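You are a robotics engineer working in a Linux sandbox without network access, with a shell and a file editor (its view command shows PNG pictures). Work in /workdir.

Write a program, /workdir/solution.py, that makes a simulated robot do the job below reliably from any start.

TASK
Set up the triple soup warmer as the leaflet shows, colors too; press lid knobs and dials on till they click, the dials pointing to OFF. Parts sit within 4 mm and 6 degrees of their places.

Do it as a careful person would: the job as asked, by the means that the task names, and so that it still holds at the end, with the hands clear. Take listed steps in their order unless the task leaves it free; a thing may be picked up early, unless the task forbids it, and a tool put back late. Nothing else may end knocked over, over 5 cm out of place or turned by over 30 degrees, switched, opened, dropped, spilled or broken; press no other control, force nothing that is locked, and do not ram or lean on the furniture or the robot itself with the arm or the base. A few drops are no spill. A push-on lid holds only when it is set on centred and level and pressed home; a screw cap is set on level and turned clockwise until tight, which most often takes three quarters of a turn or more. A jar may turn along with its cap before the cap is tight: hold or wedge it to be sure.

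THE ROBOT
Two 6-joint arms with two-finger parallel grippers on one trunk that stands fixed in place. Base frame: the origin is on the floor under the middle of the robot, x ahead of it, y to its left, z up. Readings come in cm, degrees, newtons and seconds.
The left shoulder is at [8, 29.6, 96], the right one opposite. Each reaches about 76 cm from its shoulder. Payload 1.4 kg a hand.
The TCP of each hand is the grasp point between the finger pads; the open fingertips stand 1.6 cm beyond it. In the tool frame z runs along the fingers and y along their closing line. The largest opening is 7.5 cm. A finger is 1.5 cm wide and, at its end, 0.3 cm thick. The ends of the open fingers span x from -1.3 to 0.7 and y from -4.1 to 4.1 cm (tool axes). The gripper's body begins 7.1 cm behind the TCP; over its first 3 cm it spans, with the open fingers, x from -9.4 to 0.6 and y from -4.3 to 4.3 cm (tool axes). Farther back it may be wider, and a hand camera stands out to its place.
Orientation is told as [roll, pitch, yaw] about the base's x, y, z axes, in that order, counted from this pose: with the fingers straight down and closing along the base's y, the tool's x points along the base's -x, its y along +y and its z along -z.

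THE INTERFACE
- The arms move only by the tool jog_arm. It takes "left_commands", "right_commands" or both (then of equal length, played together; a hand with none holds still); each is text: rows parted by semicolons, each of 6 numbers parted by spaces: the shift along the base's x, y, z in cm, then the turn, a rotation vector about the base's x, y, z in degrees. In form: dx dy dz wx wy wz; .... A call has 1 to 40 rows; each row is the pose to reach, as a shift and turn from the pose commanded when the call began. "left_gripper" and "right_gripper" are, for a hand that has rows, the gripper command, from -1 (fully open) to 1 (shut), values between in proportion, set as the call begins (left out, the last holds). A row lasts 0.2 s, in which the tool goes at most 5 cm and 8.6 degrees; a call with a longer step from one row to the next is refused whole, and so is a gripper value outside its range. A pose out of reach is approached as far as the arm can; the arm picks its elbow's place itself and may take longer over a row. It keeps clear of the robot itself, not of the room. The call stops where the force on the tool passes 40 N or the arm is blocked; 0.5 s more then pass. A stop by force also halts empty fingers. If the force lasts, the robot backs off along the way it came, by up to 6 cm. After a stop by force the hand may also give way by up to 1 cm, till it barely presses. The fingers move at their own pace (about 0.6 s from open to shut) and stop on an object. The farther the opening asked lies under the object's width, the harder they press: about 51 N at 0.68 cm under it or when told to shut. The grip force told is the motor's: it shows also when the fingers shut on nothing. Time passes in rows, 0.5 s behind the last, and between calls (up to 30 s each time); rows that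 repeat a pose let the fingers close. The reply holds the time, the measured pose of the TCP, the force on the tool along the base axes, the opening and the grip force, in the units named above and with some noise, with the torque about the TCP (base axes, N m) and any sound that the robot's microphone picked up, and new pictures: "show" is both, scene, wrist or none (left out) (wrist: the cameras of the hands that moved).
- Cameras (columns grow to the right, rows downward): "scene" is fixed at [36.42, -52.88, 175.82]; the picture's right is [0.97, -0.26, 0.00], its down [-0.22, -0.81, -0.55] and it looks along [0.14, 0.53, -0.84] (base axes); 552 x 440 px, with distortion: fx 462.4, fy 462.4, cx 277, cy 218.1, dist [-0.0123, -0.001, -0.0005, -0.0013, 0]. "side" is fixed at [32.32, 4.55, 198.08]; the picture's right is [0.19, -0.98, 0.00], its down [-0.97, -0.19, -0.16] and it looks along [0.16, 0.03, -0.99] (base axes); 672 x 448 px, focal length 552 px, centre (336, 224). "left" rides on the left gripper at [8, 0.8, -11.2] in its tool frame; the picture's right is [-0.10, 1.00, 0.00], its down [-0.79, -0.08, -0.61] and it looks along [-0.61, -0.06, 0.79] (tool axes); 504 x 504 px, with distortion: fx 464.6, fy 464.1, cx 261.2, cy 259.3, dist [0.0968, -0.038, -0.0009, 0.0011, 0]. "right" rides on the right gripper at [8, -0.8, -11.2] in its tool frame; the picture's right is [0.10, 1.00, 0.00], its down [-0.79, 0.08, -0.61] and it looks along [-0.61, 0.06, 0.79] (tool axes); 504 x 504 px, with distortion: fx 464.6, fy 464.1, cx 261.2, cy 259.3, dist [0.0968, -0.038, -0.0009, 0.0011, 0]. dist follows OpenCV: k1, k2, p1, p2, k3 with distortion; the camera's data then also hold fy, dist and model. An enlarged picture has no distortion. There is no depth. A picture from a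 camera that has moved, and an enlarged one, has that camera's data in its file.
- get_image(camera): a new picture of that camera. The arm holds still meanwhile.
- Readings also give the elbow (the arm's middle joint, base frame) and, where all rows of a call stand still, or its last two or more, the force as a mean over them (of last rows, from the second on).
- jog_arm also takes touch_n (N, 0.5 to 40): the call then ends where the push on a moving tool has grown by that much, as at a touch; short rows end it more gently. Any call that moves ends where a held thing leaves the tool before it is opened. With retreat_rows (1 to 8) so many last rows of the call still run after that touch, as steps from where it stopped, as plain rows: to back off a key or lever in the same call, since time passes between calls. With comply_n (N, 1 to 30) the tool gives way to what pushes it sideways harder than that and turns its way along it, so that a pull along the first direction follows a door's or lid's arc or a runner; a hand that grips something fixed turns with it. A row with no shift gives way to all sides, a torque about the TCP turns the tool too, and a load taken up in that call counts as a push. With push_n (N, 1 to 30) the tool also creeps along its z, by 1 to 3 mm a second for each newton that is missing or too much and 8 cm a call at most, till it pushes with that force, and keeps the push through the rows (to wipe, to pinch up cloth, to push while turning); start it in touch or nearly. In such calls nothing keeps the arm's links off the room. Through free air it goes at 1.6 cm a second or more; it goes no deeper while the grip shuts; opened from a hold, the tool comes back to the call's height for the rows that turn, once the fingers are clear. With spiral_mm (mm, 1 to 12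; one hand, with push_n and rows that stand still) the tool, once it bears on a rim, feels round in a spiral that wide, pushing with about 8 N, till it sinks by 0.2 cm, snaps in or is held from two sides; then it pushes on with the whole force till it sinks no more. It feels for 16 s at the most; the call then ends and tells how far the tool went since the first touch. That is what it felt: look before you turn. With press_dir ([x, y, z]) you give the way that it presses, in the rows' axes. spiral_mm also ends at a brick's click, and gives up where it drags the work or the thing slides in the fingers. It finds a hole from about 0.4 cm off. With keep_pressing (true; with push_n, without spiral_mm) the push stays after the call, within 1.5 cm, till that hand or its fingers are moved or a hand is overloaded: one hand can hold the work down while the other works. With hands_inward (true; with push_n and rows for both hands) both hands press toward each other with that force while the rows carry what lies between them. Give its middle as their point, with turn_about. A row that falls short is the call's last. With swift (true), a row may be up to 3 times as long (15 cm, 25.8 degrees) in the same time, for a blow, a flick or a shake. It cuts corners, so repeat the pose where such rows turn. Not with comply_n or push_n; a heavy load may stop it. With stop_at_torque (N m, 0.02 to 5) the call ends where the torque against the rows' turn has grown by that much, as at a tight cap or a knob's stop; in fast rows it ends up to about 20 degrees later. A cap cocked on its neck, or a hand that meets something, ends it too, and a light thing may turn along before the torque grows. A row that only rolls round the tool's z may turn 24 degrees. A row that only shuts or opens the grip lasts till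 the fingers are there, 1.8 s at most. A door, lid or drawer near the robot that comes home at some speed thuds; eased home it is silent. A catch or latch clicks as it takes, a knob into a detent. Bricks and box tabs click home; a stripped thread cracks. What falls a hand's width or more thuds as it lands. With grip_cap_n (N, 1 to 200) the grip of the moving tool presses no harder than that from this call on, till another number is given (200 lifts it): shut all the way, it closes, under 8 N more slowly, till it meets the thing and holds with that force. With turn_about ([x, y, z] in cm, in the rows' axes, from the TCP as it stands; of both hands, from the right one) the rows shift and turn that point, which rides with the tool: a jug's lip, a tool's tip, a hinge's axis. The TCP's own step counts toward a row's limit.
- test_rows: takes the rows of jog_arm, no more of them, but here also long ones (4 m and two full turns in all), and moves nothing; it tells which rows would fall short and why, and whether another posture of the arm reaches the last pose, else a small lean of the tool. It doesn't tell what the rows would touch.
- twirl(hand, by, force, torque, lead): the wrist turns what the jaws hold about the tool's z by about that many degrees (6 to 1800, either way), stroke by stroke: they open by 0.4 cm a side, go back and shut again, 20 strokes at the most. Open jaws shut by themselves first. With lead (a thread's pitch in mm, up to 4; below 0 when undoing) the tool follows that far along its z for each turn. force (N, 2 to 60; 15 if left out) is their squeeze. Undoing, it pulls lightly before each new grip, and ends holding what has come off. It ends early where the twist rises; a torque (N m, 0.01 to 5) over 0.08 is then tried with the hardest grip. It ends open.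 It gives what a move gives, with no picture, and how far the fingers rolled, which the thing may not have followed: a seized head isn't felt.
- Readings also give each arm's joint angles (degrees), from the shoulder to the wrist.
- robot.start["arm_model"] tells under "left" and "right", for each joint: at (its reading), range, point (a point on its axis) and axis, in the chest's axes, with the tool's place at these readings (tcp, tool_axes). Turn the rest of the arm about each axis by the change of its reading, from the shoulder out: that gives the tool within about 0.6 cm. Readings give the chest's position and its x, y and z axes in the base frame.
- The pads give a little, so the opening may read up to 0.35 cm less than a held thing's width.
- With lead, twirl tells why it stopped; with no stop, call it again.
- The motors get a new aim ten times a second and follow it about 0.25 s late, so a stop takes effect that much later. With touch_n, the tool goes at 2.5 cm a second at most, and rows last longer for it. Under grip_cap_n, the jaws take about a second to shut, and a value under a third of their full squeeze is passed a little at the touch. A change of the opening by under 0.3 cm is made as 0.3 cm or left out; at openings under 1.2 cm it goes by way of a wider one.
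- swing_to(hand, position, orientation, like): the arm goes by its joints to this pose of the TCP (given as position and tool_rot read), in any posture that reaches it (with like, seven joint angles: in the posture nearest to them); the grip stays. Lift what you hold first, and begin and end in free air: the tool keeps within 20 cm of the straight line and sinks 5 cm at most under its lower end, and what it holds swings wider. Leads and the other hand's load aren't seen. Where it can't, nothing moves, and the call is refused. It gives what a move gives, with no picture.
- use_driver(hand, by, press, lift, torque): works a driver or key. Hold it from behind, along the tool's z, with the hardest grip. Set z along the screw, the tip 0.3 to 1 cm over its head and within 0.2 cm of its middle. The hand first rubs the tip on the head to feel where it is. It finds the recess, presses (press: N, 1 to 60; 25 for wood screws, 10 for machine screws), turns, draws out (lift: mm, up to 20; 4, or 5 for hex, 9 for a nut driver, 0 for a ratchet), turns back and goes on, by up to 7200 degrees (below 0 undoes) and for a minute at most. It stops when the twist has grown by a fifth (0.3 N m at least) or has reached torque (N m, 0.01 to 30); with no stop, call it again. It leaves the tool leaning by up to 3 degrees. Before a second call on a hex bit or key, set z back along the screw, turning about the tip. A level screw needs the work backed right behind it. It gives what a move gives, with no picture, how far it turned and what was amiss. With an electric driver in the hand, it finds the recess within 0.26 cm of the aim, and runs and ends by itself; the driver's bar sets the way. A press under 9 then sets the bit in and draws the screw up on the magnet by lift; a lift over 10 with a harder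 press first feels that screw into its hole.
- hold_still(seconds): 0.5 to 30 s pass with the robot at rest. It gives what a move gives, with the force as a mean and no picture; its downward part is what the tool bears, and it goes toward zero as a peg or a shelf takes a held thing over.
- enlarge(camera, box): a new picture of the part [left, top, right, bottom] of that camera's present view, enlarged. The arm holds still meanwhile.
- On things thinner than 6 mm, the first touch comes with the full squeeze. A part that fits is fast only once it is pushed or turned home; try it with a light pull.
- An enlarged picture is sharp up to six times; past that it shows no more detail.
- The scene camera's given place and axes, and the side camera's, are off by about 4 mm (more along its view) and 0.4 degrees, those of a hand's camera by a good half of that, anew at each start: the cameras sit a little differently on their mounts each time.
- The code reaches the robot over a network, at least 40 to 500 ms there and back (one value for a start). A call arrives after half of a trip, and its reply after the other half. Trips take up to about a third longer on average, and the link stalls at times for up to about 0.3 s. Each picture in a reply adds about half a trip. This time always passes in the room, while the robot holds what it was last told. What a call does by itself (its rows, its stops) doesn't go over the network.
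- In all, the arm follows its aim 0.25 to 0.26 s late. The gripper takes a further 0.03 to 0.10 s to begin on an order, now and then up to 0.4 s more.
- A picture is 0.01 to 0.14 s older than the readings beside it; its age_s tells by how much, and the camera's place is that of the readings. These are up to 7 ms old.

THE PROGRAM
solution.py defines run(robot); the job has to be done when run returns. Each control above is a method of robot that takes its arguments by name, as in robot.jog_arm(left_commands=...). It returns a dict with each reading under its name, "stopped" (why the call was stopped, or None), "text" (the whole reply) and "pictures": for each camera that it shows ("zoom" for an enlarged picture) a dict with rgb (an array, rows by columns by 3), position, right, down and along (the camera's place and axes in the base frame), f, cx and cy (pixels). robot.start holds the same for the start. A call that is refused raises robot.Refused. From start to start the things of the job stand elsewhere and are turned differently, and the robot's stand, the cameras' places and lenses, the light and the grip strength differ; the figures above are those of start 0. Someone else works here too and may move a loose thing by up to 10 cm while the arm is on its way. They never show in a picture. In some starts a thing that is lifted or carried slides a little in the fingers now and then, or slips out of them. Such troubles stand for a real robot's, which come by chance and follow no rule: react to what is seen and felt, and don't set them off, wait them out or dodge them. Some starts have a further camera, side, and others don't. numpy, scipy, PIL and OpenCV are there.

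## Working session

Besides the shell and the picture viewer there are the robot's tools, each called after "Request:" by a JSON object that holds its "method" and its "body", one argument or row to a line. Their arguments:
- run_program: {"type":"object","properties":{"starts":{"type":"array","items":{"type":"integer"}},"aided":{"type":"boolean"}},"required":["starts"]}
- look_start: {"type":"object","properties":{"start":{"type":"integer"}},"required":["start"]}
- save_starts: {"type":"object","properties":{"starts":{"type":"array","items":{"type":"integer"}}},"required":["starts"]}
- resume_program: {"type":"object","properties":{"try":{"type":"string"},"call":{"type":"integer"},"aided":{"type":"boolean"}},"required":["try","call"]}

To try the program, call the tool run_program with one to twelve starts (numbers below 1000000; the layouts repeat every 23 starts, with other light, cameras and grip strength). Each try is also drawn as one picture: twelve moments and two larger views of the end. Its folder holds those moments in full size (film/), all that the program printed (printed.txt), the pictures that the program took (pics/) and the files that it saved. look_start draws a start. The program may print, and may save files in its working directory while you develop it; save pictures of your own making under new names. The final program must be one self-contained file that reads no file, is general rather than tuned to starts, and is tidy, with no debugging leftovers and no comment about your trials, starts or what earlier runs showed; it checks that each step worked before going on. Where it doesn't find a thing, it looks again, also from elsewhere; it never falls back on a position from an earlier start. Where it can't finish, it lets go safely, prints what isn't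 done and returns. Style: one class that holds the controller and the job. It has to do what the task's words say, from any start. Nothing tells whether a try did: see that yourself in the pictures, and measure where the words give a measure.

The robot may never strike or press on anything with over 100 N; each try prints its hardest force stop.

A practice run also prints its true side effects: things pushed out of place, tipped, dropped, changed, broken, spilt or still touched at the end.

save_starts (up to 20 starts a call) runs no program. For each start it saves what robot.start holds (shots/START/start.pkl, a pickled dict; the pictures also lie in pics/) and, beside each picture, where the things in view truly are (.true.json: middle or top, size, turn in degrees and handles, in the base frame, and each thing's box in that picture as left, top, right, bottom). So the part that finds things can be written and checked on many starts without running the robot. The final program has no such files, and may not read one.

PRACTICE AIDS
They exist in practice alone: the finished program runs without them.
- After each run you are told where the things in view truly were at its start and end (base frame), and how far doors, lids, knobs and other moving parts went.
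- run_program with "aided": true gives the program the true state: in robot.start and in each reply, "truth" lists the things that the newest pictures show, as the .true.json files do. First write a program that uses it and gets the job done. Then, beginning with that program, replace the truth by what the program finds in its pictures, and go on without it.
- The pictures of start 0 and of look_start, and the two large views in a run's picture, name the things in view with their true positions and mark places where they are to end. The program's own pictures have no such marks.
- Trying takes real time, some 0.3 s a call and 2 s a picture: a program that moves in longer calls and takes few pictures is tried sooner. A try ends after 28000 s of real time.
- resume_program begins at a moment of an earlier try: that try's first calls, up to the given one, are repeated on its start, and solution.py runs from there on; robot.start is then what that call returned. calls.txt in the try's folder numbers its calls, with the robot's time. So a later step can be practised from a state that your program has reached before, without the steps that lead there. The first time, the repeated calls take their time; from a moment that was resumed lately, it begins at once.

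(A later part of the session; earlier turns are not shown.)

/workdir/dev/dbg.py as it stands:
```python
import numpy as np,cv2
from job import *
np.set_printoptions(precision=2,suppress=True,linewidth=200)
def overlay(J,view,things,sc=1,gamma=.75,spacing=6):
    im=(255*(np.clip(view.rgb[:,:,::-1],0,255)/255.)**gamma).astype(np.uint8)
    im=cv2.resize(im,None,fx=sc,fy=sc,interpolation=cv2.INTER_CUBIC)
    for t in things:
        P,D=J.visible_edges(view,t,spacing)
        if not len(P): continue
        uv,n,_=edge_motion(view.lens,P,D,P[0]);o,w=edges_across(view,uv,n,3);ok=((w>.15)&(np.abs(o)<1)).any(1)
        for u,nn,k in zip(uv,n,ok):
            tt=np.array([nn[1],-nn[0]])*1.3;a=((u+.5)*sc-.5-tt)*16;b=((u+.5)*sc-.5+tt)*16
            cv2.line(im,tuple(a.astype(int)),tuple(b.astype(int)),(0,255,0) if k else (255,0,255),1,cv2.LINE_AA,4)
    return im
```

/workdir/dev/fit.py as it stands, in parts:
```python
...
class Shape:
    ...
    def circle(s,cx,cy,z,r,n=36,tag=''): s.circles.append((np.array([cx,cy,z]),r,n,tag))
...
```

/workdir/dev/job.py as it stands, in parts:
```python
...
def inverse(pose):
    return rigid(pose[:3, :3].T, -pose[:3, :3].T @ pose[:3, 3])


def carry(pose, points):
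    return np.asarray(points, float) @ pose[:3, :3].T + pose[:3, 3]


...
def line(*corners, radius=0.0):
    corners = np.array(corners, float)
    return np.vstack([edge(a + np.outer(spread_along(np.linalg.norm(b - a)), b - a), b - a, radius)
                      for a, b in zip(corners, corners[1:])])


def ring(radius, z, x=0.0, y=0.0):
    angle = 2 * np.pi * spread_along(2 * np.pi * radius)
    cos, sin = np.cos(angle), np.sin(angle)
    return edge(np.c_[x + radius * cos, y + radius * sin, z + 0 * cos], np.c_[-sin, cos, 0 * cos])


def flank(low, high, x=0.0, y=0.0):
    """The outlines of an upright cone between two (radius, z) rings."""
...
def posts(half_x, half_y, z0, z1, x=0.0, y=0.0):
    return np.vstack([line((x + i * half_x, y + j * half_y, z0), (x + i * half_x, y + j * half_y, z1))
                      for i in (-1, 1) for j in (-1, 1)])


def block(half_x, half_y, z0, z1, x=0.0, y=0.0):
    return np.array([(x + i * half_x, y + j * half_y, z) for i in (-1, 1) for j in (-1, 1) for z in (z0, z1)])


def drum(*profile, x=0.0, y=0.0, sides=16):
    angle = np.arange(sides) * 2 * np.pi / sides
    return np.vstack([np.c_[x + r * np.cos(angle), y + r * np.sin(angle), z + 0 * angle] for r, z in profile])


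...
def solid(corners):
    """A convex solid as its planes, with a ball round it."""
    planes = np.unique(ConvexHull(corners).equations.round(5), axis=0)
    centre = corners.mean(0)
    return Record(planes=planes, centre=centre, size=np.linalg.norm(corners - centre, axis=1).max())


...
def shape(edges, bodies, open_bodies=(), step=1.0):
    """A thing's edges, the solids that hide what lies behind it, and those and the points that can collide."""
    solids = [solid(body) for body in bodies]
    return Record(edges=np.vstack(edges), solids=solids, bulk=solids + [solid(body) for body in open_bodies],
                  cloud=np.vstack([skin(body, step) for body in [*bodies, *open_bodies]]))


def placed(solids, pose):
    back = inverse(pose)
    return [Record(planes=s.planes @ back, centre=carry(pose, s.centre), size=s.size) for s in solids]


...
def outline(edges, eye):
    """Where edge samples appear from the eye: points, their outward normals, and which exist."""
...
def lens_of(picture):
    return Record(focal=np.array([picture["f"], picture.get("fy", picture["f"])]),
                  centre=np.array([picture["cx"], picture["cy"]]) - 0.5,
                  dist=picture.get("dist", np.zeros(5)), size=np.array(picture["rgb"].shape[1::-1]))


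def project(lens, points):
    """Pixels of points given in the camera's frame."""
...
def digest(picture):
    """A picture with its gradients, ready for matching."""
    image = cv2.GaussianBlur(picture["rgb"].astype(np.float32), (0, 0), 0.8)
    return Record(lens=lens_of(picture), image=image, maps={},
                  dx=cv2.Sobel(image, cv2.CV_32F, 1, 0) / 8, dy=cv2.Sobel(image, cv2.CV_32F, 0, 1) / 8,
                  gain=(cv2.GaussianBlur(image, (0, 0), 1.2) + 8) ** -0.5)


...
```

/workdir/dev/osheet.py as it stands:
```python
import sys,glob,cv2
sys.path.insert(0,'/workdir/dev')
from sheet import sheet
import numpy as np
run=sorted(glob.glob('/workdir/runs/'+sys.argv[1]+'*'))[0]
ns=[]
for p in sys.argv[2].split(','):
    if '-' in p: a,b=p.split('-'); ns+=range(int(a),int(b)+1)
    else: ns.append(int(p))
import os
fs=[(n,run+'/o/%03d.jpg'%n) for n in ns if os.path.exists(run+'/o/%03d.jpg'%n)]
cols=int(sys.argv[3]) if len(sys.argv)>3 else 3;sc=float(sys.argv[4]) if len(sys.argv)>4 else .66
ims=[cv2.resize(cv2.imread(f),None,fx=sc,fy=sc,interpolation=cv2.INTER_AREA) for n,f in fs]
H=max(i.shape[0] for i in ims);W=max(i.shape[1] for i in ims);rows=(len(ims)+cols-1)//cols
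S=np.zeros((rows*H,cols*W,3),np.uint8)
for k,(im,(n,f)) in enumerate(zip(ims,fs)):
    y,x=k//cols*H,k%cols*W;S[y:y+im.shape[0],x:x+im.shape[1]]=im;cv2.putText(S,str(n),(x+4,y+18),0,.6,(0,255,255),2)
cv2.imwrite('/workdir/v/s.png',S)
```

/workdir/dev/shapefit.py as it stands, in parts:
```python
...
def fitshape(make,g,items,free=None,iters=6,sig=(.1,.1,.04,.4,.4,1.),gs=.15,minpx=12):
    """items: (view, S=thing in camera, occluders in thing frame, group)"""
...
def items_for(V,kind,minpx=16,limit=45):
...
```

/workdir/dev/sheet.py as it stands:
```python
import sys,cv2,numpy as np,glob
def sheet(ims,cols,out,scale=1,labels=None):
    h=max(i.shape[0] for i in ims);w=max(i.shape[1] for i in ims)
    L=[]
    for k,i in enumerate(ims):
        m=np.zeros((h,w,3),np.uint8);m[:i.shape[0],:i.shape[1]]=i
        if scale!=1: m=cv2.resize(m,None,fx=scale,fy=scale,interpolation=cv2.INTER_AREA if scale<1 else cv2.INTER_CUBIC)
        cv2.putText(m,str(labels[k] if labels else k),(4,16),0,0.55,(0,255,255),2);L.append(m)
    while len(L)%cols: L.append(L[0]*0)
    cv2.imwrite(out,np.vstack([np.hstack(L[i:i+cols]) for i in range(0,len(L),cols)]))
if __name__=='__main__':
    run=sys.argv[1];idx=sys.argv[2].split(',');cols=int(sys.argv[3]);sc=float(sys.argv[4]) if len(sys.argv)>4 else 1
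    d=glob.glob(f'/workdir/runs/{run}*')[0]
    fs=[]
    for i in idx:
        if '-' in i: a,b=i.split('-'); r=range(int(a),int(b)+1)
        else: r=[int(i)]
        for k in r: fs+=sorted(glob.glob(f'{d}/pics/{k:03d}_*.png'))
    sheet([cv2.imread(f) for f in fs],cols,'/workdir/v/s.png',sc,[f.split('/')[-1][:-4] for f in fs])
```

```bash
cd /workdir; sed -n '/^205 t347 PICK/,/^251 t426 SEATED/p' runs/015_start0/printed.txt | cut -c1-200 | grep -v "can't"; python3 dev/osheet.py 015 213,216,217,219,220,221 3 0.7
```

```text
205 t347 PICK rest [45.76 28.85 74.82 | -0.2 0.2 1.5] left cost 1.3 tilt 47 az 2->0 drop 0.1 to [71.06 31.42 85.81] final
207 t354   see left re69 wa75 re48 ma77 ma72 di46 re58 | rest [-0.03 10.54 0.81 | -0.2 0.3 -0.0] sd[0.01 0.02 0.01]
207 t354   steer 0 [-0.02 -0.15 -0.18  0.07 -0.14 -0.01] -> [-0.02 -0.15 -0.18  0.07 -0.14 -0.01]
209 t357   see left wa50 re55 re46 ra74 ma-4! di64 re44 | rest [-0.03 10.53 0.81 | -0.3 0.2 -0.0] sd[0.01 0.02 0.01]
210 t360   steer 1 [-0.12  0.06 -0.23  0.01 -0.14 -0.05] -> [ 0.05  0.05 -0.1  -0.02 -0.55 -0.05]
211 t361   grip 0 -> 4.14
213 t363   see left wa73 re73 re64 ma74 ma83 cr17! re37! | rest [4.96 -0.01 5.04 | 0.0 -133.2 -0.2] sd[0.13 0.1  0.07] inhand [4.96 -0.01 5.04 | 0.0 -133.2 -0.2]
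214 t363   see scene re64 wa90 ma83 di90 ra63 ma82 re62 | rest [4.96 0.07 5.02 | -0.4 -133.2 0.5] sd[0.1  0.07 0.07] inhand [4.96 0.07 5.02 | -0.4 -133.2 0.5]
216 t372   see left re60 | rest [7.18 13.34 9.68 | 0.2 -0.5 -0.1] sd[0.18 0.16 0.16] inhand [4.96 0.08 5.05 | -0.1 -133.4 0.5]
217 t372   see scene cr76 wa95 re59 | rest [7.11 13.32 9.61 | 0.3 -0.1 0.1] sd[0.05 0.11 0.11] inhand [4.96 0.08 5.03 | -0.2 -133.2 0.6]
219 t375   see left re58 | rest [7.04 13.26 8.27 | -0.1 0.3 -0.2] sd[0.08 0.11 0.12] inhand [4.95 0.08 5.05 | -0.2 -133.3 0.5]
220 t375   see scene cr68 wa96 re59 | rest [7.01 13.26 8.26 | -0.1 0.5 -0.2] sd[0.05 0.1  0.11] inhand [4.96 0.08 5.04 | -0.2 -133.2 0.5]
223 t380   steer 3 [ 0.15  0.24 -0.66  0.06 -0.48  0.2 ] -> [-0.06 -0.05  0.11 -0.19 -0.41  0.06]
223 t380   lower from [0.06 0.05 2.54]
225 t384   push [-0. -0. -3.] 1 F [-0.6 -1.   0.6] off [ 1.   -0.04  0.97]
226 t386   push [ 3.  0. -5.] 10 F [5.1 0.1 2.9] off [ 1.06 -0.14  0.02]
226 t386   lower True off [ 1.06 -0.14  0.02 -0.16 -2.12 -0.23] F [5.1 0.1 2.9]
227 t387   grip 6.0 -> 6.06
229 t389   see left wa100 re14! | rest [7.16 13.50 4.85 | 0.0 0.0 -0.2] sd[0.25 0.25 0.25]
230 t389   see scene cr69 wa99 re14! | rest [7.16 13.50 4.85 | 0.0 0.0 -0.2] sd[0.25 0.25 0.25]
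230 t389 NOT SEATED rest [0.00 0.00 -0.00 | 0.0 0.0 -0.2]
230 t389 CHECKPOINT rest real 475 cpu 77
230 t389 PICK rest [45.99 21.83 74.83 | -0.1 0.1 1.6] left cost 1.6 tilt 50 az 2->0 drop 0.1 to [71.09 17.91 85.77] final
232 t399   see left wa83 ma76 di76 di69 ma88 ma85 re53 | rest [-0.01 3.52 0.82 | -0.1 0.1 0.0] sd[0.01 0.02 0.01]
232 t399   steer 0 [-0.26 -0.07 -0.32  0.2   0.4   0.16] -> [-0.26 -0.07 -0.32  0.2   0.4   0.16]
234 t401   see left wa46 ra44 ma85 di31! di55 ma87 re46 | rest [-0.01 3.52 0.82 | -0.2 0.1 0.0] sd[0.01 0.02 0.01]
235 t404   steer 1 [-0.14  0.14 -0.31  0.19 -0.17 -0.16] -> [ 0.06 -0.11 -0.    0.04 -0.69 -0.49]
236 t405   grip 0 -> 4.14
238 t407   see left wa73 di81 di75 ma89 ma84 ma78 re36! | rest [5.04 -0.07 4.71 | 0.4 -130.5 -0.8] sd[0.13 0.1  0.07] inhand [5.04 -0.07 4.71 | 0.4 -130.5 -0.8]
239 t407   see scene wa89 ra-9! di87 di86 ma80 ma86 re63 | rest [5.02 0.00 4.71 | 0.2 -130.6 -0.5] sd[0.1  0.07 0.07] inhand [5.02 0.00 4.71 | 0.2 -130.6 -0.5]
241 t415   see left re56 | rest [7.24 -0.20 9.77 | -0.3 -0.3 0.3] sd[0.17 0.15 0.15] inhand [5.01 -0.04 4.72 | 0.0 -130.8 -1.1]
242 t415   see scene wa94 re54 | rest [7.14 -0.25 9.70 | -0.3 -0.0 0.2] sd[0.05 0.09 0.12] inhand [5.02 -0.04 4.71 | 0.1 -130.7 -1.1]
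244 t418   see left wa68 re52 | rest [6.97 -0.14 7.90 | -0.4 0.1 -0.1] sd[0.08 0.04 0.06] inhand [4.99 -0.05 4.76 | 0.1 -130.9 -1.2]
245 t418   see scene di95 wa93 re62 | rest [6.93 -0.13 7.92 | -0.5 0.3 -0.1] sd[0.03 0.03 0.04] inhand [5.00 -0.05 4.75 | 0.2 -130.8 -1.3]
246 t420   steer 1 [ 0.23  0.13 -0.32  0.47 -0.24  0.15] -> [ 0.06 -0.09 -0.04  0.4  -0.12 -0.04]
246 t420   lower from [-0.06  0.09  2.69]
247 t423   lower True off [-0.04 -0.08  0.14 -0.14  0.15 -0.13] F [-0.4  0.1  0.5]
248 t424   grip 6.0 -> 5.94
250 t426   see left re54 | rest [7.12 -0.05 4.84 | 0.2 0.9 0.6] sd[0.13 0.12 0.11]
251 t426   see scene di95 wa95 re58 | rest [7.22 0.11 4.95 | 0.1 0.1 0.1] sd[0.05 0.07 0.09]
251 t426 SEATED rest [0.09 0.15 0.02 | 0.1 0.1 0.1]
```

View /workdir/v/s.png

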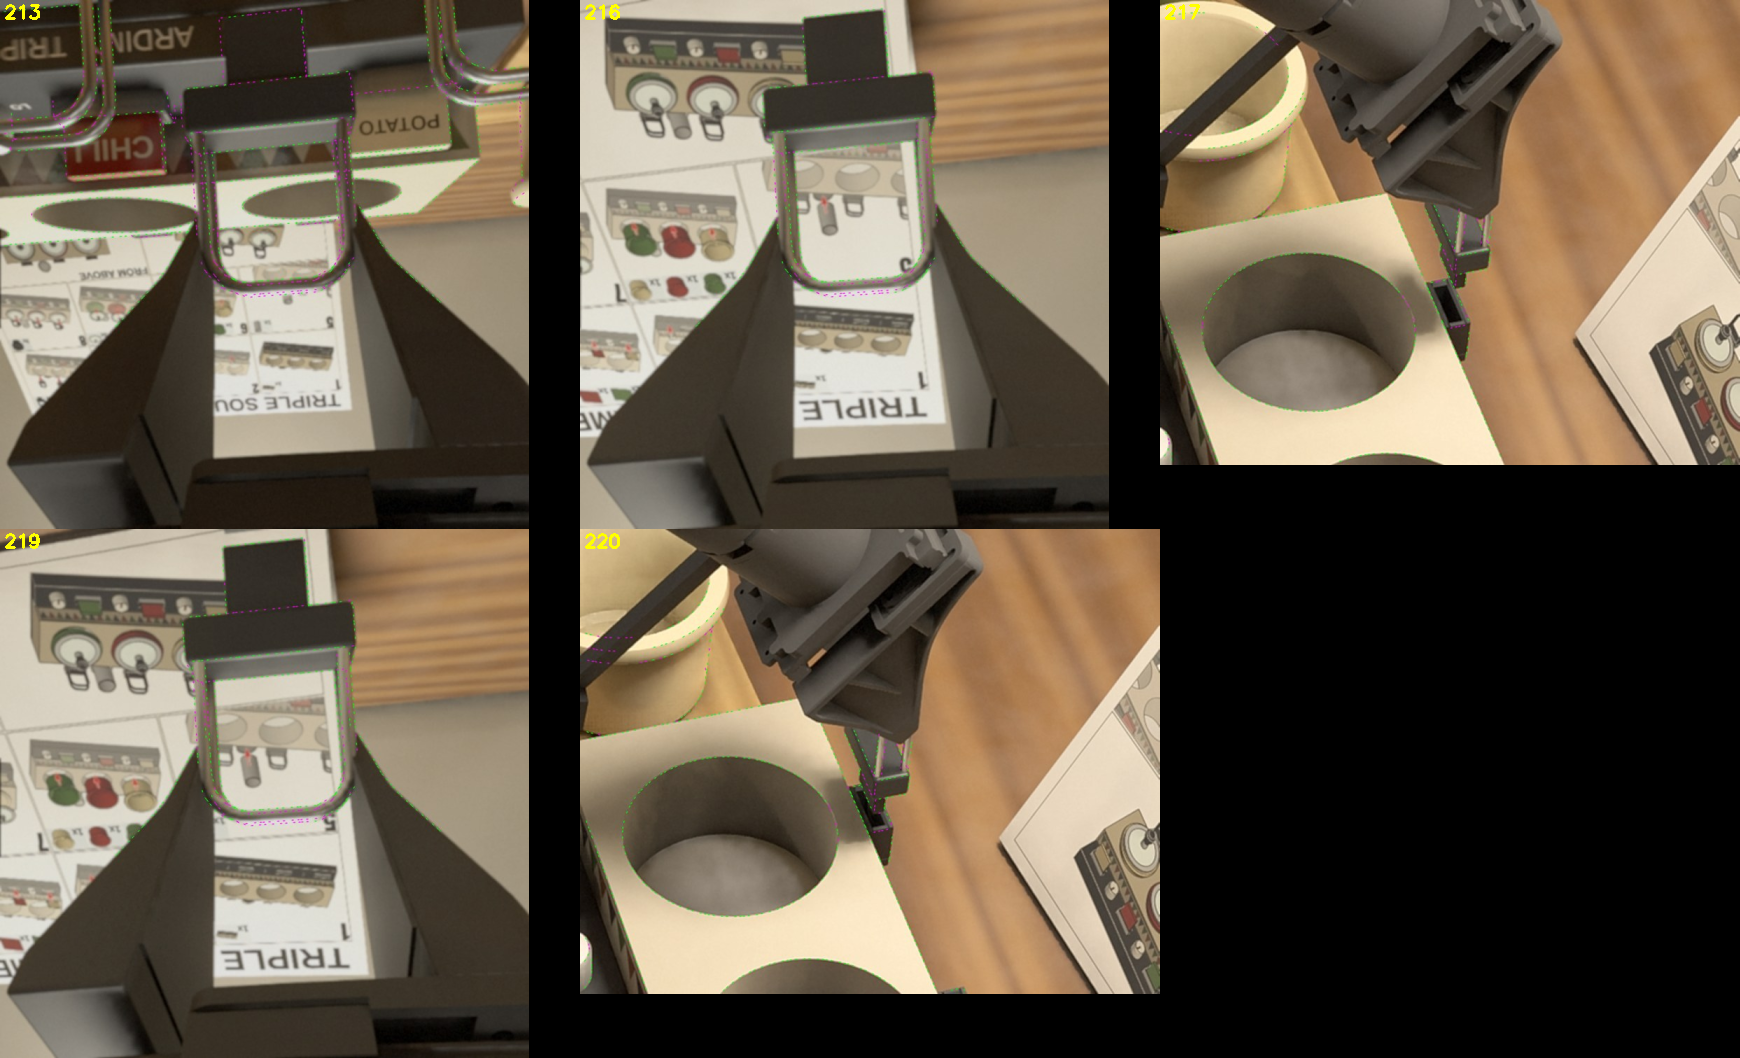

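```bash
cd /workdir; cat dev/shapefit.py dev/t_shapes.py dev/t_collect.py; ls runs/015_start0/pics | head -8; ls runs/015_start0/pics | wc -l; head -30 runs/015_start0/calls.txt | tail -8; du -sh runs; df -h /workdir | tail -1
```

```text
import sys,pickle,glob
from dbg import *
def fitshape(make,g,items,free=None,iters=6,sig=(.1,.1,.04,.4,.4,1.),gs=.15,minpx=12):
    """items: (view, S=thing in camera, occluders in thing frame, group)"""
    free=free or list(g);n=len(free);g0=dict(g);cov=np.diag(np.square(sig));pri=np.linalg.inv(cov);X={}
    for it in range(iters):
        sh=make(**g);alts=[make(**{**g,k:g[k]+1e-5}).edges for k in free];HH={};qs=[]
        for view,S0,occ,grp in items:
            x=X.get(grp,np.zeros(6));S=S0@screw(x);eye=inverse(S)[:3,3];P,N,f=outline(sh.edges,eye);L=carry(S,P)
            k=np.flatnonzero((sh.edges[:,9]<f*SAMPLE_STEP*view.lens.focal[0]/np.maximum(L[:,2],2)/2.5)&framed(view.lens,L))
            k=k[~hidden(sh.solids+occ,P[k],eye)]
            if len(k)<20: continue
            D=unit(sh.edges[k,3:6]-sh.edges[k,7:8]*N[k])@S[:3,:3].T
            uv,nn,M=edge_motion(view.lens,L[k],D,S[:3,3]);M=M@np.kron(np.eye(2),S[:3,:3])
            G=np.array([((project(view.lens,carry(S,outline(a[k],eye)[0]))-uv)*nn).sum(1)*1e5 if len(a)==len(P) else 0*k for a in alts]).T
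            o,w=edges_across(view,uv,nn,6);wd=[2.5,2,1.5,1.2,1][min(it,4)]*max(1,view.lens.focal[0]/S[2,3]/35)
            b=w*np.exp(-o**2/2/wd**2);b/=.15+b.sum(1,keepdims=True);A=np.c_[G,M];s=1/(.25+(.025*view.lens.focal[0]/S[2,3])**2)/5
            H,r=HH.setdefault(grp,[np.zeros((n+6,n+6)),np.zeros(n+6)]);H+=A.T@(A*b.sum(1)[:,None])*s;r+=A.T@(b*o).sum(1)*s
            qs.append(((w>.15)&(np.abs(o)<1)).any(1).mean())
        Hs=np.eye(n)/gs**2;rs=np.array([g0[k]-g[k] for k in free])/gs**2
        for grp,(H,r) in HH.items():
            H[n:,n:]+=pri;r[n:]-=pri@X.get(grp,np.zeros(6));C=H[:n,n:]@np.linalg.inv(H[n:,n:]);Hs+=H[:n,:n]-C@H[n:,:n];rs+=r[:n]-C@r[n:]
        d=np.linalg.solve(Hs,rs)*1.3
        for grp,(H,r) in HH.items(): X[grp]=X.get(grp,np.zeros(6))+np.linalg.solve(H[n:,n:],r[n:]-H[n:,:n]@d)
        for k,dd in zip(free,d): g[k]+=dd
        if it in(0,iters-1): print(' n',len(qs),'inl %.2f'%np.mean(qs),' '.join('%s=%.3f'%(k,g[k]) for k in free))
    print('   sd',np.sqrt(np.diag(np.linalg.inv(Hs))).round(3).tolist());return X
def items_for(V,kind,minpx=16,limit=45):
    C=[]
    for i,v in enumerate(V):
        if v['q']<.3: continue
        lens=lens_of(v['pic'])
        for j,(n,k,T) in enumerate(v['things']):
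            if k!=kind: continue
            S=inverse(v['eye'])@T;c=carry(S,[[0,0,2]]);s=lens.focal[0]/max(c[0,2],1)
            if framed(lens,c,10)[0] and s>minpx: C.append((s,i,j,S))
    C.sort(key=lambda c:-c[0]);out=[];cache={}
    for s,i,j,S in C[:limit]:
        v=V[i];B=inverse(v['things'][j][2])
        if i not in cache: cache[i]=digest(v['pic'])
        occ=[s for jj,(n,k,T) in enumerate(v['things']) if jj!=j for s in placed(SHAPES[k].solids,B@T)]
        if v['cam'] in('left','right'): occ+=placed(HAND_SOLIDS,B@v['hand'])+[s for sd in(1,-1) for s in placed(finger_shape(sd).solids,B@v['hand']@at(y=sd*v['gap']/2))]
        out.append((cache[i],S,occ,(i,j)))
    return out
from shapefit import *
V=pickle.load(open('/workdir/dev/views.pkl','rb'))
def rest(x,r,y0,z0,y1,z1,y2,z2,y3,z3,z4,bx,by,b1,b0):
    half=[(y0,3.3),(y0,z0),(y1,z1),(y2,z2),(y3,z3),(0,z4)];loop=half+[(-y,z) for y,z in half[-2::-1]]
    e=[line(*[(s*x,y,z) for y,z in loop],radius=r) for s in(-1,1)]+[rim(bx,by,b1),rim(bx,by,b0),posts(bx,by,2.5,3.1)]
    return shape(e,[block(bx,by,b0,b1)])
fitshape(rest,dict(x=.6,r=.16,y0=2.07,z0=6.6,y1=1.95,z1=7.2,y2=1.6,z2=7.7,y3=1.0,z3=7.95,z4=8.04,bx=.86,by=2.37,b1=3.17,b0=2.43),items_for(V,'rest'),iters=9)
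fitshape(lambda hx,hy,h:shape([rim(hx,hy,h),posts(hx,hy,0,3.7)],[block(hx,hy,0,h)]),dict(hx=.29,hy=2.29,h=3.79),items_for(V,'marker'))
fitshape(lambda r1,h,r0,f0,f1,z0:shape([ring(r1,h),ring(r0,z0),flank((f0,.05),(f1,1.7))],[drum((r0,0),(r1,h))]),dict(r1=1.41,h=1.78,r0=1.48,f0=1.49,f1=1.43,z0=.02),items_for(V,'dial'))
fitshape(lambda r0,a,b,za,c,zc,d,zd:shape([ring(d,zd),ring(r0,0),flank((a,0),(b,za)),flank((b,za),(c,zc)),flank((c,zc),(d,2.12))],[drum((r0,0),(b,za)),drum((b,za),(c,zc),(d,zd),(.6,2.36))]),dict(r0=.88,a=.88,b=.93,za=.5,c=1.37,zc=1.27,d=1.4,zd=2.12),items_for(V,'knob'))
fitshape(lambda a,b,h,c,d:shape([ring(a,h),ring(b,h),ring(c,0),flank((d,0),(d,8))],[drum((d,0),(d,h))]),dict(a=2.03,b=1.87,h=8,c=2.02,d=2.03),items_for(V,'cup',12))
fitshape(lambda a,h,b,c,zc,d,zd,e,f:shape([ring(a,h),ring(b,h),ring(c,zc),ring(d,zd),flank((e,.5),(f,6.34))],[drum((4.63,0),(5,6.35),sides=24),drum((c,zc),(a,h),sides=24)]),dict(a=5.6,h=7.2,b=4.67,c=5.66,zc=6.36,d=4.63,zd=.1,e=4.72,f=5.02),items_for(V,'crock',12))
fitshape(lambda a,za,zb,c,zc,d,z1,z0,p:shape([ring(a,za),ring(a,zb),ring(c,zc),ring(d,z1),ring(d,z0),flank((d,1.83),(d,2.82)),flank((p,2.82),(p,3.85))],[drum((a,zb),(a,za),sides=24),drum((d,z0),(d,z1))]),dict(a=5.2,za=.98,zb=.67,c=4.09,zc=1.08,d=.89,z1=2.82,z0=1.83,p=.35),items_for(V,'lid'))
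def rack(hx,hy,z,mx,my,mz,rx,ry,rz,p0):
    e=[rim(hx,hy,z)];b=[block(hx,hy,0,z)]
    for y,a,c,h in[(y,mx,my,mz) for y in(-3.5,-10.5,-17.5)]+[(y,rx,ry,rz) for y in(3.5,10.5,17.5)]:
        e+=[rim(a,c,h,0,y),posts(a,c,p0,h,0,y),rim(a,c,p0,0,y)];b.append(block(a,c,p0,h,0,y))
    return shape(e,b)
fitshape(rack,dict(hx=3.46,hy=20.96,z=.76,mx=.55,my=2.63,mz=1.7,rx=.5,ry=1.52,rz=3.,p0=.8),items_for(V,'rack',12),sig=(.1,.1,.04,.1,.1,.3),iters=8)
from t_replay import *
allv=[]
for st,run in((1,'007_start1'),(14,'007_start14'),(0,'004_start0'),(15,'005_start15'),(0,'005_start0'),(14,'005_start14')):
    J=setup(st);L=pickle.load(open(f'/workdir/runs/{run}/log.pkl','rb'))
    for l in L:
        if l['tag']=='hand': continue
        a=J.arms[l['cam']=='right'];before=J.world(a.hand)
        v,f,q=process(J,l)
        allv.append(dict(st=st,run=run,cam=l['cam'],tag=l['tag'],pic=l['pic'],eye=J.relative(v.camera,J.things[0]),hand=J.relative(a.hand,J.things[0]),mount=a.mount,gap=a.gap,q=f.quality if f else 0,
          things=[(t.name,t.kind,J.relative(t,J.things[0])) for t in J.things]))
    print(run,np.mean([a["q"] for a in allv if a["run"]==run]))
pickle.dump(allv,open('/workdir/dev/views.pkl','wb'))
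000_left.json
000_left.png
000_right.json
000_right.png
000_scene.json
000_scene.png
000_side.json
000_side.png
802
23 51.7 s jog_arm
24 51.7 s get_image
25 54.1 s jog_arm
26 55.5 s jog_arm
27 56.9 s jog_arm
28 58.3 s jog_arm
29 59.3 s jog_arm
30 60.9 s jog_arm
529M	runs
/dev/vda        252G  2.2G   79G   3% /
```

```bash
cd /workdir; ls runs/015_start0/pics | sed -n 9,30p | tr '\n' ' '; echo; ls runs/015_start0/o | head -24 | tr '\n' ' '; ls runs/015_start0/o/*.jpg | wc -l;  ls runs/015_start0/pics | tail -3; ls runs/010_start0/pics | head -12 | tr '\n' ' '; ls runs/010_start0/o | head -8 | tr '\n' ' '
```

```text
004_scene.json 004_scene.png 005_side.json 005_side.png 008_left.json 008_left.png 012_right.json 012_right.png 015_zoom.json 015_zoom.png 016_zoom.json 016_zoom.png 017_zoom.json 017_zoom.png 018_zoom.json 018_zoom.png 019_zoom.json 019_zoom.png 020_zoom.json 020_zoom.png 021_zoom.json 021_zoom.png 
003.jpg 003.pkl 004.jpg 004.pkl 006.jpg 006.pkl 009.jpg 009.pkl 011.jpg 011.pkl 012.jpg 012.pkl 013.jpg 013.pkl 014.jpg 014.pkl 015.jpg 015.pkl 016.jpg 016.pkl 017.jpg 017.pkl 018.jpg 018.pkl 397
954_zoom.png
955_zoom.json
955_zoom.png
094_zoom.json 094_zoom.png 098_right.json 098_right.png 102_right.json 102_right.png 105_right.json 105_right.png 108_right.json 108_right.png 109_zoom.json 109_zoom.png 080.jpg 080.pkl 083.jpg 083.pkl 086.jpg 086.pkl 088.jpg 088.pkl 
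```

```bash
cd /workdir; cat >> dev/shapefit.py <<'E'
class Pic(dict):
    def __missing__(s,k):
        if k=='rgb': return cv2.imread(s['path'])[:,:,::-1]
        raise KeyError(k)
def load(run,lo=0,hi=1e9):
    d=glob.glob('/workdir/runs/%s*'%run)[0];pics=[p for p in sorted(glob.glob(d+'/pics/*.png'),key=lambda p:int(p.split('/')[-1].split('_')[0])) if '/000_' not in p]
    js=sorted(glob.glob(d+'/o/*.jpg'),key=lambda p:int(p.split('/')[-1][:-4]));V=[]
    import os
    for j,p in zip(js,pics):
        if os.path.exists(j[:-3]+'pkl'):
            v=pickle.load(open(j[:-3]+'pkl','rb'));v['pic']=Pic(v['pic'],path=p);v['run']=run
            if lo<=v['n']<=hi: V.append(v)
    return V
def crop(v,point,size,px=400,gamma=.6):
    lens=lens_of(v['pic']);p=carry(inverse(v['eye']),point);uv=project(lens,p);s=px/(size*lens.focal[0]/p[2])
    M=np.array([[s,0,px/2-uv[0]*s],[0,s,px/2-uv[1]*s]]);im=cv2.warpAffine(np.ascontiguousarray(v['pic']['rgb'][:,:,::-1]),M,(px,px),flags=cv2.INTER_CUBIC)
    im=np.clip(255*(im/max(60,np.percentile(im,97)))**gamma,0,255).astype(np.uint8)
    return im,lambda P:project(lens,carry(inverse(v['eye']),P))*s+M[:,2]
E
cat > dev/t_c2.py <<'E'
from shapefit import *
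from sheet import sheet
V={v['n']:v for v in load('015',0,300)}
print([(n,v['cam']) for n,v in V.items() if 28<n<135 or 215<n<300])
ims=[];lab=[]
for n,pt,sz in ((217,(7.16,13.5,7),6),(242,(7.16,0,7),6),(245,(7.16,0,7),6),(34,(-9.5,3.3,4.5),7),(33,(-9.5,3.3,4.5),7),(33,(-9.5,16.8,4.5),7),(33,(-9.4,10.1,4.5),4),(34,(-9.4,10.1,4.5),4),(107,(-9.5,3.3,4.5),7),(110,(-9.5,3.3,4.5),7),(106,(-9.5,3.3,4.5),7),(109,(-9.5,3.3,4.5),7)):
    if n in V:
        im,f=crop(V[n],np.array(pt),sz);e=SHAPES['warmer'].edges[::3];P=outline(e,V[n]['eye'][:3,3])[0]
        for u in f(P[np.linalg.norm(P-pt,axis=1)<4]): cv2.circle(im,tuple(u.astype(int)),1,(0,255,0),-1)
        ims.append(im);lab.append(n)
sheet(ims,4,'/workdir/v/s.png',1,lab)
E
cd dev; python3 t_c2.py
```

```text
[(31, 'left'), (33, 'left'), (34, 'scene'), (36, 'left'), (37, 'scene'), (45, 'left'), (46, 'scene'), (48, 'left'), (50, 'left'), (55, 'left'), (57, 'left'), (58, 'scene'), (60, 'left'), (61, 'scene'), (69, 'left'), (70, 'scene'), (73, 'right'), (77, 'right'), (82, 'right'), (84, 'right'), (86, 'right'), (94, 'right'), (95, 'scene'), (98, 'left'), (100, 'left'), (104, 'left'), (105, 'scene'), (107, 'left'), (108, 'scene'), (110, 'left'), (111, 'scene'), (119, 'left'), (120, 'scene'), (122, 'left'), (124, 'left'), (128, 'left'), (129, 'scene'), (131, 'left'), (132, 'scene'), (134, 'left'), (216, 'left'), (217, 'scene'), (219, 'left'), (220, 'scene'), (229, 'left'), (230, 'scene'), (232, 'left'), (234, 'left'), (238, 'left'), (239, 'scene'), (241, 'left'), (242, 'scene'), (244, 'left'), (245, 'scene'), (250, 'left'), (251, 'scene'), (253, 'left'), (255, 'left'), (259, 'left'), (260, 'scene'), (263, 'left'), (264, 'scene'), (266, 'left'), (267, 'scene'), (276, 'left'), (277, 'scene'), (279, 'left'), (281, 'left'), (285, 'left'),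 (286, 'side'), (288, 'left'), (289, 'side'), (291, 'left'), (292, 'side'), (293, 'scene'), (298, 'left'), (299, 'side')]
```

View /workdir/v/s.png

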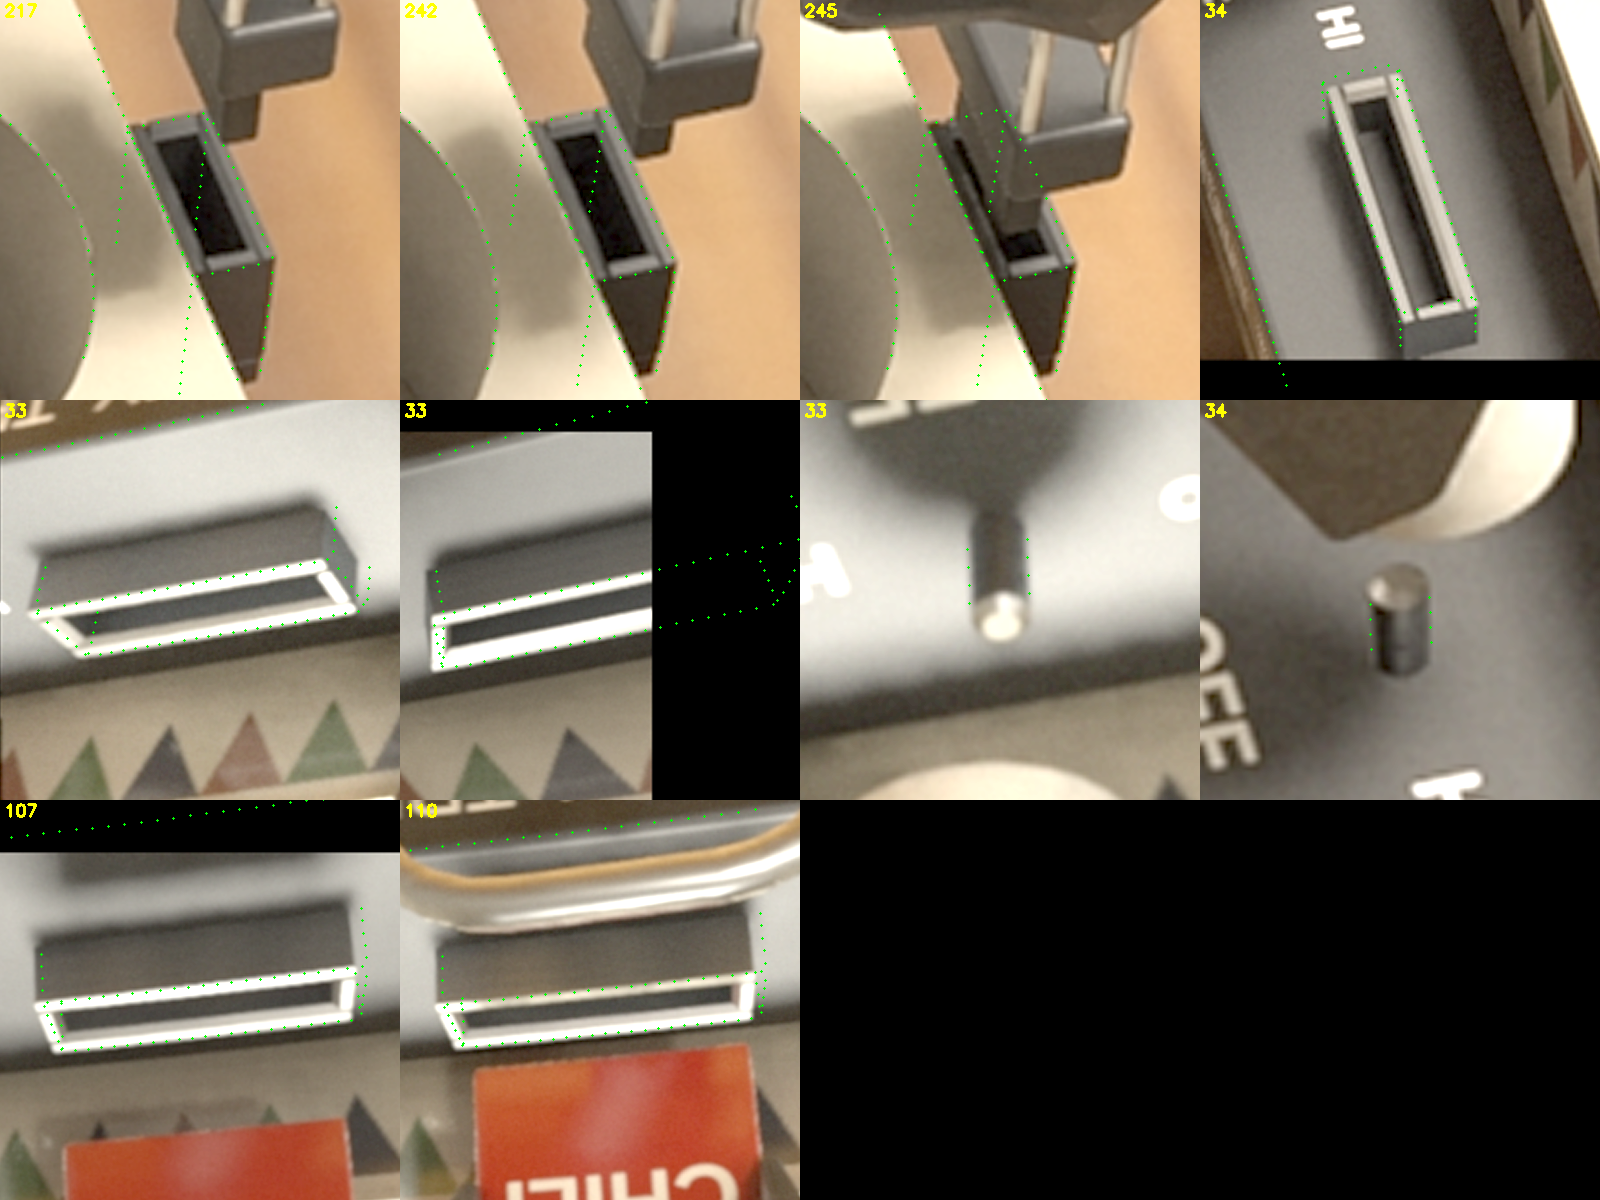

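```bash
cd /workdir; cat > dev/t_s2.py <<'E'
from shapefit import *
V=load('015',0,330)+load('009')
def warmer(wx,wy,wr,bay,lx,lz,sx,sy,shx,shy,sz,six,siy,siz,px,py,pr,kx,khx,khy,kz,kix,kiy,kiz,k0,cx,cy,co,ci,cz,c0):
    edges = [rim(wx, wy, DECK), posts(wx,wy, LEDGE, DECK),line((-6.6, -21.45, lz), (lx, -21.45, lz), (lx, 21.45, lz), (-6.6, 21.45, lz)),
             ring(co,cz,cx,cy), ring(ci,cz,cx,cy), ring(co,c0,cx,cy),flank((co, 2.03), (co, 5.32),cx,cy)]
    bodies = [block(wx,wy, 0, DECK), block(2.9, 21.5, 0, lz, -9.4),drum((co,c0), (co,cz), x=cx,y=cy)]
    for y in (-bay,0,bay):
        edges += [ring(wr, DECK, 0, y), rim(shx,shy,sz,sx,sy+y),rim(six,siy,siz,sx,sy+y), posts(shx,shy, LEDGE, 4.7,sx,sy+y),flank((pr, LEDGE), (pr, 4.68), px,py+y),
                  rim(khx,khy,kz,kx,y),rim(kix,kiy,kiz,kx,y), posts(khx,khy, 4.5, 7.1,kx,y)]
        bodies += [block(shx,shy, LEDGE,siz,sx,sy+y), block(0.2, 0.2, LEDGE, 4.8, px,py+y),block(khx,khy, 4.5,kiz,kx,y)]
    sol=[solid(b) for b in bodies];return Record(edges=np.vstack(edges),solids=sol)
def items(V):
    out=[]
    for v in V:
        if v['n']<11: continue
        occ=[s for (n,k,T) in v['things'] if k!='warmer' for s in placed(SHAPES[k].solids,T)]
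        occ+=placed(HAND_SOLIDS,v['hand'])+[s for sd in(1,-1) for s in placed(FINGERS[sd<0].solids,v['hand']@at(y=sd*v['gap']/2))]
        out.append((digest(v['pic']),inverse(v['eye']),occ,(v['run'],v['n'])))
    return out
g=dict(wx=6.5,wy=21.5,wr=5.215,bay=13.5,lx=-12.25,lz=3.55,sx=-9.5,sy=3.2,shx=.68,shy=2.72,sz=4.75,six=.4,siy=2.42,siz=4.7,px=-9.4,py=-3.4,pr=.3,kx=7.16,khx=.64,khy=1.57,kz=7.12,kix=.35,kiy=1.3,kiz=7.05,k0=4.5,cx=9.04,cy=-6.75,co=2.55,ci=2.28,cz=5.32,c0=2.03)
X=fitshape(warmer,g,items(V[::2]),free=[k for k in g if k not in('bay','k0','wy')],iters=6,sig=(.1,.1,.1,.15,.15,.15),gs=.1)
E
cd dev; time python3 t_s2.py
```

```text
 n 76 inl 0.80 wx=6.517 wr=5.211 lx=-12.245 lz=3.572 sx=-9.499 sy=3.200 shx=0.680 shy=2.720 sz=4.724 six=0.432 siy=2.477 siz=4.657 px=-9.379 py=-3.419 pr=0.272 kx=7.162 khx=0.640 khy=1.517 kz=7.128 kix=0.440 kiy=1.353 kiz=7.056 cx=9.039 cy=-6.799 co=2.483 ci=2.295 cz=5.332 c0=2.016
 n 76 inl 0.88 wx=6.500 wr=5.213 lx=-12.202 lz=3.584 sx=-9.513 sy=3.200 shx=0.680 shy=2.720 sz=4.739 six=0.451 siy=2.468 siz=4.736 px=-9.395 py=-3.418 pr=0.291 kx=7.179 khx=0.640 khy=1.552 kz=7.169 kix=0.475 kiy=1.396 kiz=7.009 cx=9.028 cy=-6.771 co=2.543 ci=2.282 cz=5.319 c0=2.066
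   sd [0.001, 0.001, 0.003, 0.004, 0.002, 0.1, 0.1, 0.1, 0.003, 0.002, 0.004, 0.003, 0.01, 0.006, 0.005, 0.003, 0.1, 0.005, 0.005, 0.004, 0.007, 0.007, 0.011, 0.016, 0.005, 0.005, 0.026, 0.046]
real	0m20.921s
user	0m21.422s
sys	0m6.725s
```

```bash
cd /workdir; cat > dev/t_s3.py <<'E'
from shapefit import *
V=load('015',0,330)+load('009')
def rest(x,r,y0,z0,y1,z1,y2,z2,y3,z3,bx,by,b1,b0,tx,ty,t0):
    half=[(y0,3.6),(y0,z0),(y1,z1),(y2,z2),(y3,z3)];loop=half+[(-y,z) for y,z in half[::-1]]
    e=[line(*[(s*x,y,z) for y,z in loop],radius=r) for s in(-1,1)]+[rim(bx,by,b1),rim(bx,by,b0),posts(bx,by,2.4,3.4),rim(tx,ty,t0),posts(tx,ty,0,2.2)]
    return Record(edges=np.vstack(e),solids=[solid(block(bx,by,b0,b1)),solid(block(tx,ty,t0,b0))])
it=items_for([v for v in V if 205<v['n']<252 and v['run']=='015' and not 229<=v['n']<=230],'rest',limit=40)+items_for([v for v in V if v['n']<200],'rest',limit=30)
fitshape(rest,dict(x=.655,r=.175,y0=2.02,z0=6.67,y1=1.93,z1=7.22,y2=1.6,z2=7.7,y3=1.03,z3=7.97,bx=.84,by=2.36,b1=3.54,b0=2.28,tx=.25,ty=1.2,t0=0),it,iters=9)
fitshape(lambda hx,hy,h,z0:shape([rim(hx,hy,h),rim(hx,hy,z0),posts(hx,hy,0,3.7)],[block(hx,hy,z0,h)]),dict(hx=.275,hy=2.285,h=3.79,z0=0.01),items_for(V,'marker'))
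fitshape(lambda r1,h,r0,f0,f1,z0:shape([ring(r1,h),ring(r0,z0),flank((f0,.05),(f1,1.6))],[drum((r0,0),(f1,1.6),(r1,h))]),dict(r1=1.39,h=1.79,r0=1.5,f0=1.5,f1=1.49,z0=.04),items_for(V,'dial'))
fitshape(lambda r0,a,b,za,c,zc,d,zd:shape([ring(d,zd),ring(r0,0),flank((a,0),(b,za)),flank((b,za),(c,zc)),flank((c,zc),(d,2.12))],[drum((r0,0),(b,za)),drum((b,za),(c,zc),(d,zd),(.6,2.36))]),dict(r0=.9,a=.87,b=.95,za=.52,c=1.38,zc=1.3,d=1.4,zd=2.12),items_for(V,'knob'))
fitshape(lambda a,b,h,hb,c,d:shape([ring(a,h),ring(b,hb),ring(c,0),flank((d,0),(d,8))],[drum((d,0),(d,h))]),dict(a=2.02,b=1.87,h=7.95,hb=7.99,c=2.02,d=2.035),items_for(V,'cup',12))
fitshape(lambda a,h,b,c,zc,d,zd,e,f:shape([ring(a,h),ring(b,h),ring(c,zc),ring(d,zd),flank((e,.5),(f,6.3))],[drum((4.63,0),(5,6.33),sides=24),drum((c,zc),(a,h),sides=24)]),dict(a=5.62,h=7.17,b=4.67,c=5.63,zc=6.33,d=4.67,zd=.25,e=4.68,f=5.05),items_for(V,'crock',12))
E
cd dev; time python3 t_s3.py
```

```text
 n 49 inl 0.58 x=0.655 r=0.146 y0=2.003 z0=6.704 y1=1.910 z1=7.245 y2=1.623 z2=7.705 y3=1.014 z3=7.937 bx=0.867 by=2.360 b1=3.560 b0=2.316 tx=0.278 ty=1.185 t0=0.047
 n 49 inl 0.61 x=0.658 r=0.152 y0=1.999 z0=6.911 y1=1.907 z1=7.296 y2=1.569 z2=7.760 y3=1.009 z3=7.932 bx=0.856 by=2.360 b1=3.533 b0=2.291 tx=0.278 ty=1.185 t0=0.027
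   sd [0.001, 0.001, 0.003, 0.047, 0.015, 0.03, 0.014, 0.015, 0.026, 0.011, 0.002, 0.15, 0.011, 0.012, 0.009, 0.004, 0.015]
 n 43 inl 0.85 hx=0.284 hy=2.287 h=3.786 z0=0.009
 n 43 inl 0.87 hx=0.287 hy=2.283 h=3.788 z0=0.024
   sd [0.002, 0.003, 0.011, 0.016]
 n 45 inl 0.73 r1=1.373 h=1.806 r0=1.492 f0=1.483 f1=1.497 z0=-0.001
 n 45 inl 0.88 r1=1.364 h=1.807 r0=1.493 f0=1.490 f1=1.497 z0=0.006
   sd [0.003, 0.011, 0.004, 0.005, 0.005, 0.013]
 n 42 inl 0.81 r0=0.877 a=0.864 b=0.974 za=0.601 c=1.356 zc=1.310 d=1.408 zd=2.164
 n 42 inl 0.82 r0=0.878 a=0.863 b=0.988 za=0.625 c=1.363 zc=1.287 d=1.405 zd=2.137
   sd [0.007, 0.01, 0.014, 0.035, 0.007, 0.02, 0.003, 0.006]
 n 15 inl 0.61 a=1.956 b=1.916 h=7.969 hb=7.969 c=2.016 d=2.030
 n 15 inl 0.69 a=1.895 b=1.895 h=7.980 hb=7.980 c=2.033 d=2.037
   sd [0.007, 0.007, 0.016, 0.016, 0.009, 0.003]
 n 43 inl 0.65 a=5.628 h=7.159 b=4.679 c=5.629 zc=6.298 d=4.686 zd=0.303 e=4.671 f=5.051
 n 43 inl 0.72 a=5.614 h=7.161 b=4.683 c=5.648 zc=6.303 d=4.701 zd=0.333 e=4.694 f=5.050
   sd [0.002, 0.009, 0.002, 0.003, 0.01, 0.005, 0.013, 0.007, 0.011]
real	0m37.020s
user	0m31.429s
sys	0m5.543s
```

```bash
cd /workdir/dev; sed -i 's/sy=3.2,shx=.68,shy=2.72/sy=3.2,shx=.69,shy=2.73/; s/khx=.64,/khx=.65,/; s/six=.4,/six=.45,/; s/lx=-12.25,lz=3.55/lx=-12.21,lz=3.58/' t_s2.py; python3 t_s2.py
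cat > t_c2.py <<'E'
from shapefit import *
from sheet import sheet
V={v['n']:v for v in load('015',0,300)}
ims=[];lab=[]
for n,j in ((216,1),(241,2),(232,2),(234,2),(250,2),(251,2),(239,2),(253,2)):
    T=[t[2] for t in V[n]['things'] if t[1]=='rest'][j]
    im,f=crop(V[n],carry(T,[0,0,4.2]),10,440,.8);e=SHAPES['rest'].edges[::4];P=carry(T,outline(e,carry(inverse(T),V[n]['eye'][:3,3]))[0])
    for u in f(P): cv2.circle(im,tuple(u.astype(int)),1,(0,255,0),-1)
    ims.append(im);lab.append(n)
sheet(ims,4,'/workdir/v/s.png',1,lab)
E
python3 t_c2.py
```

```text
 n 76 inl 0.84 wx=6.515 wr=5.211 lx=-12.224 lz=3.569 sx=-9.505 sy=3.205 shx=0.636 shy=2.653 sz=4.716 six=0.470 siy=2.478 siz=4.678 px=-9.378 py=-3.397 pr=0.273 kx=7.167 khx=0.597 khy=1.529 kz=7.125 kix=0.440 kiy=1.352 kiz=7.047 cx=9.033 cy=-6.803 co=2.483 ci=2.295 cz=5.339 c0=2.024
 n 76 inl 0.89 wx=6.500 wr=5.213 lx=-12.199 lz=3.570 sx=-9.508 sy=3.206 shx=0.678 shy=2.668 sz=4.723 six=0.454 siy=2.460 siz=4.722 px=-9.396 py=-3.400 pr=0.291 kx=7.169 khx=0.643 khy=1.556 kz=7.175 kix=0.511 kiy=1.393 kiz=6.984 cx=9.028 cy=-6.770 co=2.544 ci=2.282 cz=5.317 c0=2.065
   sd [0.001, 0.001, 0.003, 0.004, 0.002, 0.003, 0.001, 0.002, 0.003, 0.002, 0.004, 0.003, 0.01, 0.006, 0.004, 0.003, 0.003, 0.005, 0.005, 0.004, 0.006, 0.007, 0.011, 0.016, 0.005, 0.005, 0.026, 0.046]Traceback (most recent call last):
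  File "/workdir/dev/t_c2.py", line 6, in <module>
    T=[t[2] for t in V[n]['things'] if t[1]=='rest'][j]
      ~~~~~~~~~~~~~~~~~~~~~~~~~~~~~~~~~~~~~~~~~~~~~~^^^
IndexError: list index out of range
```

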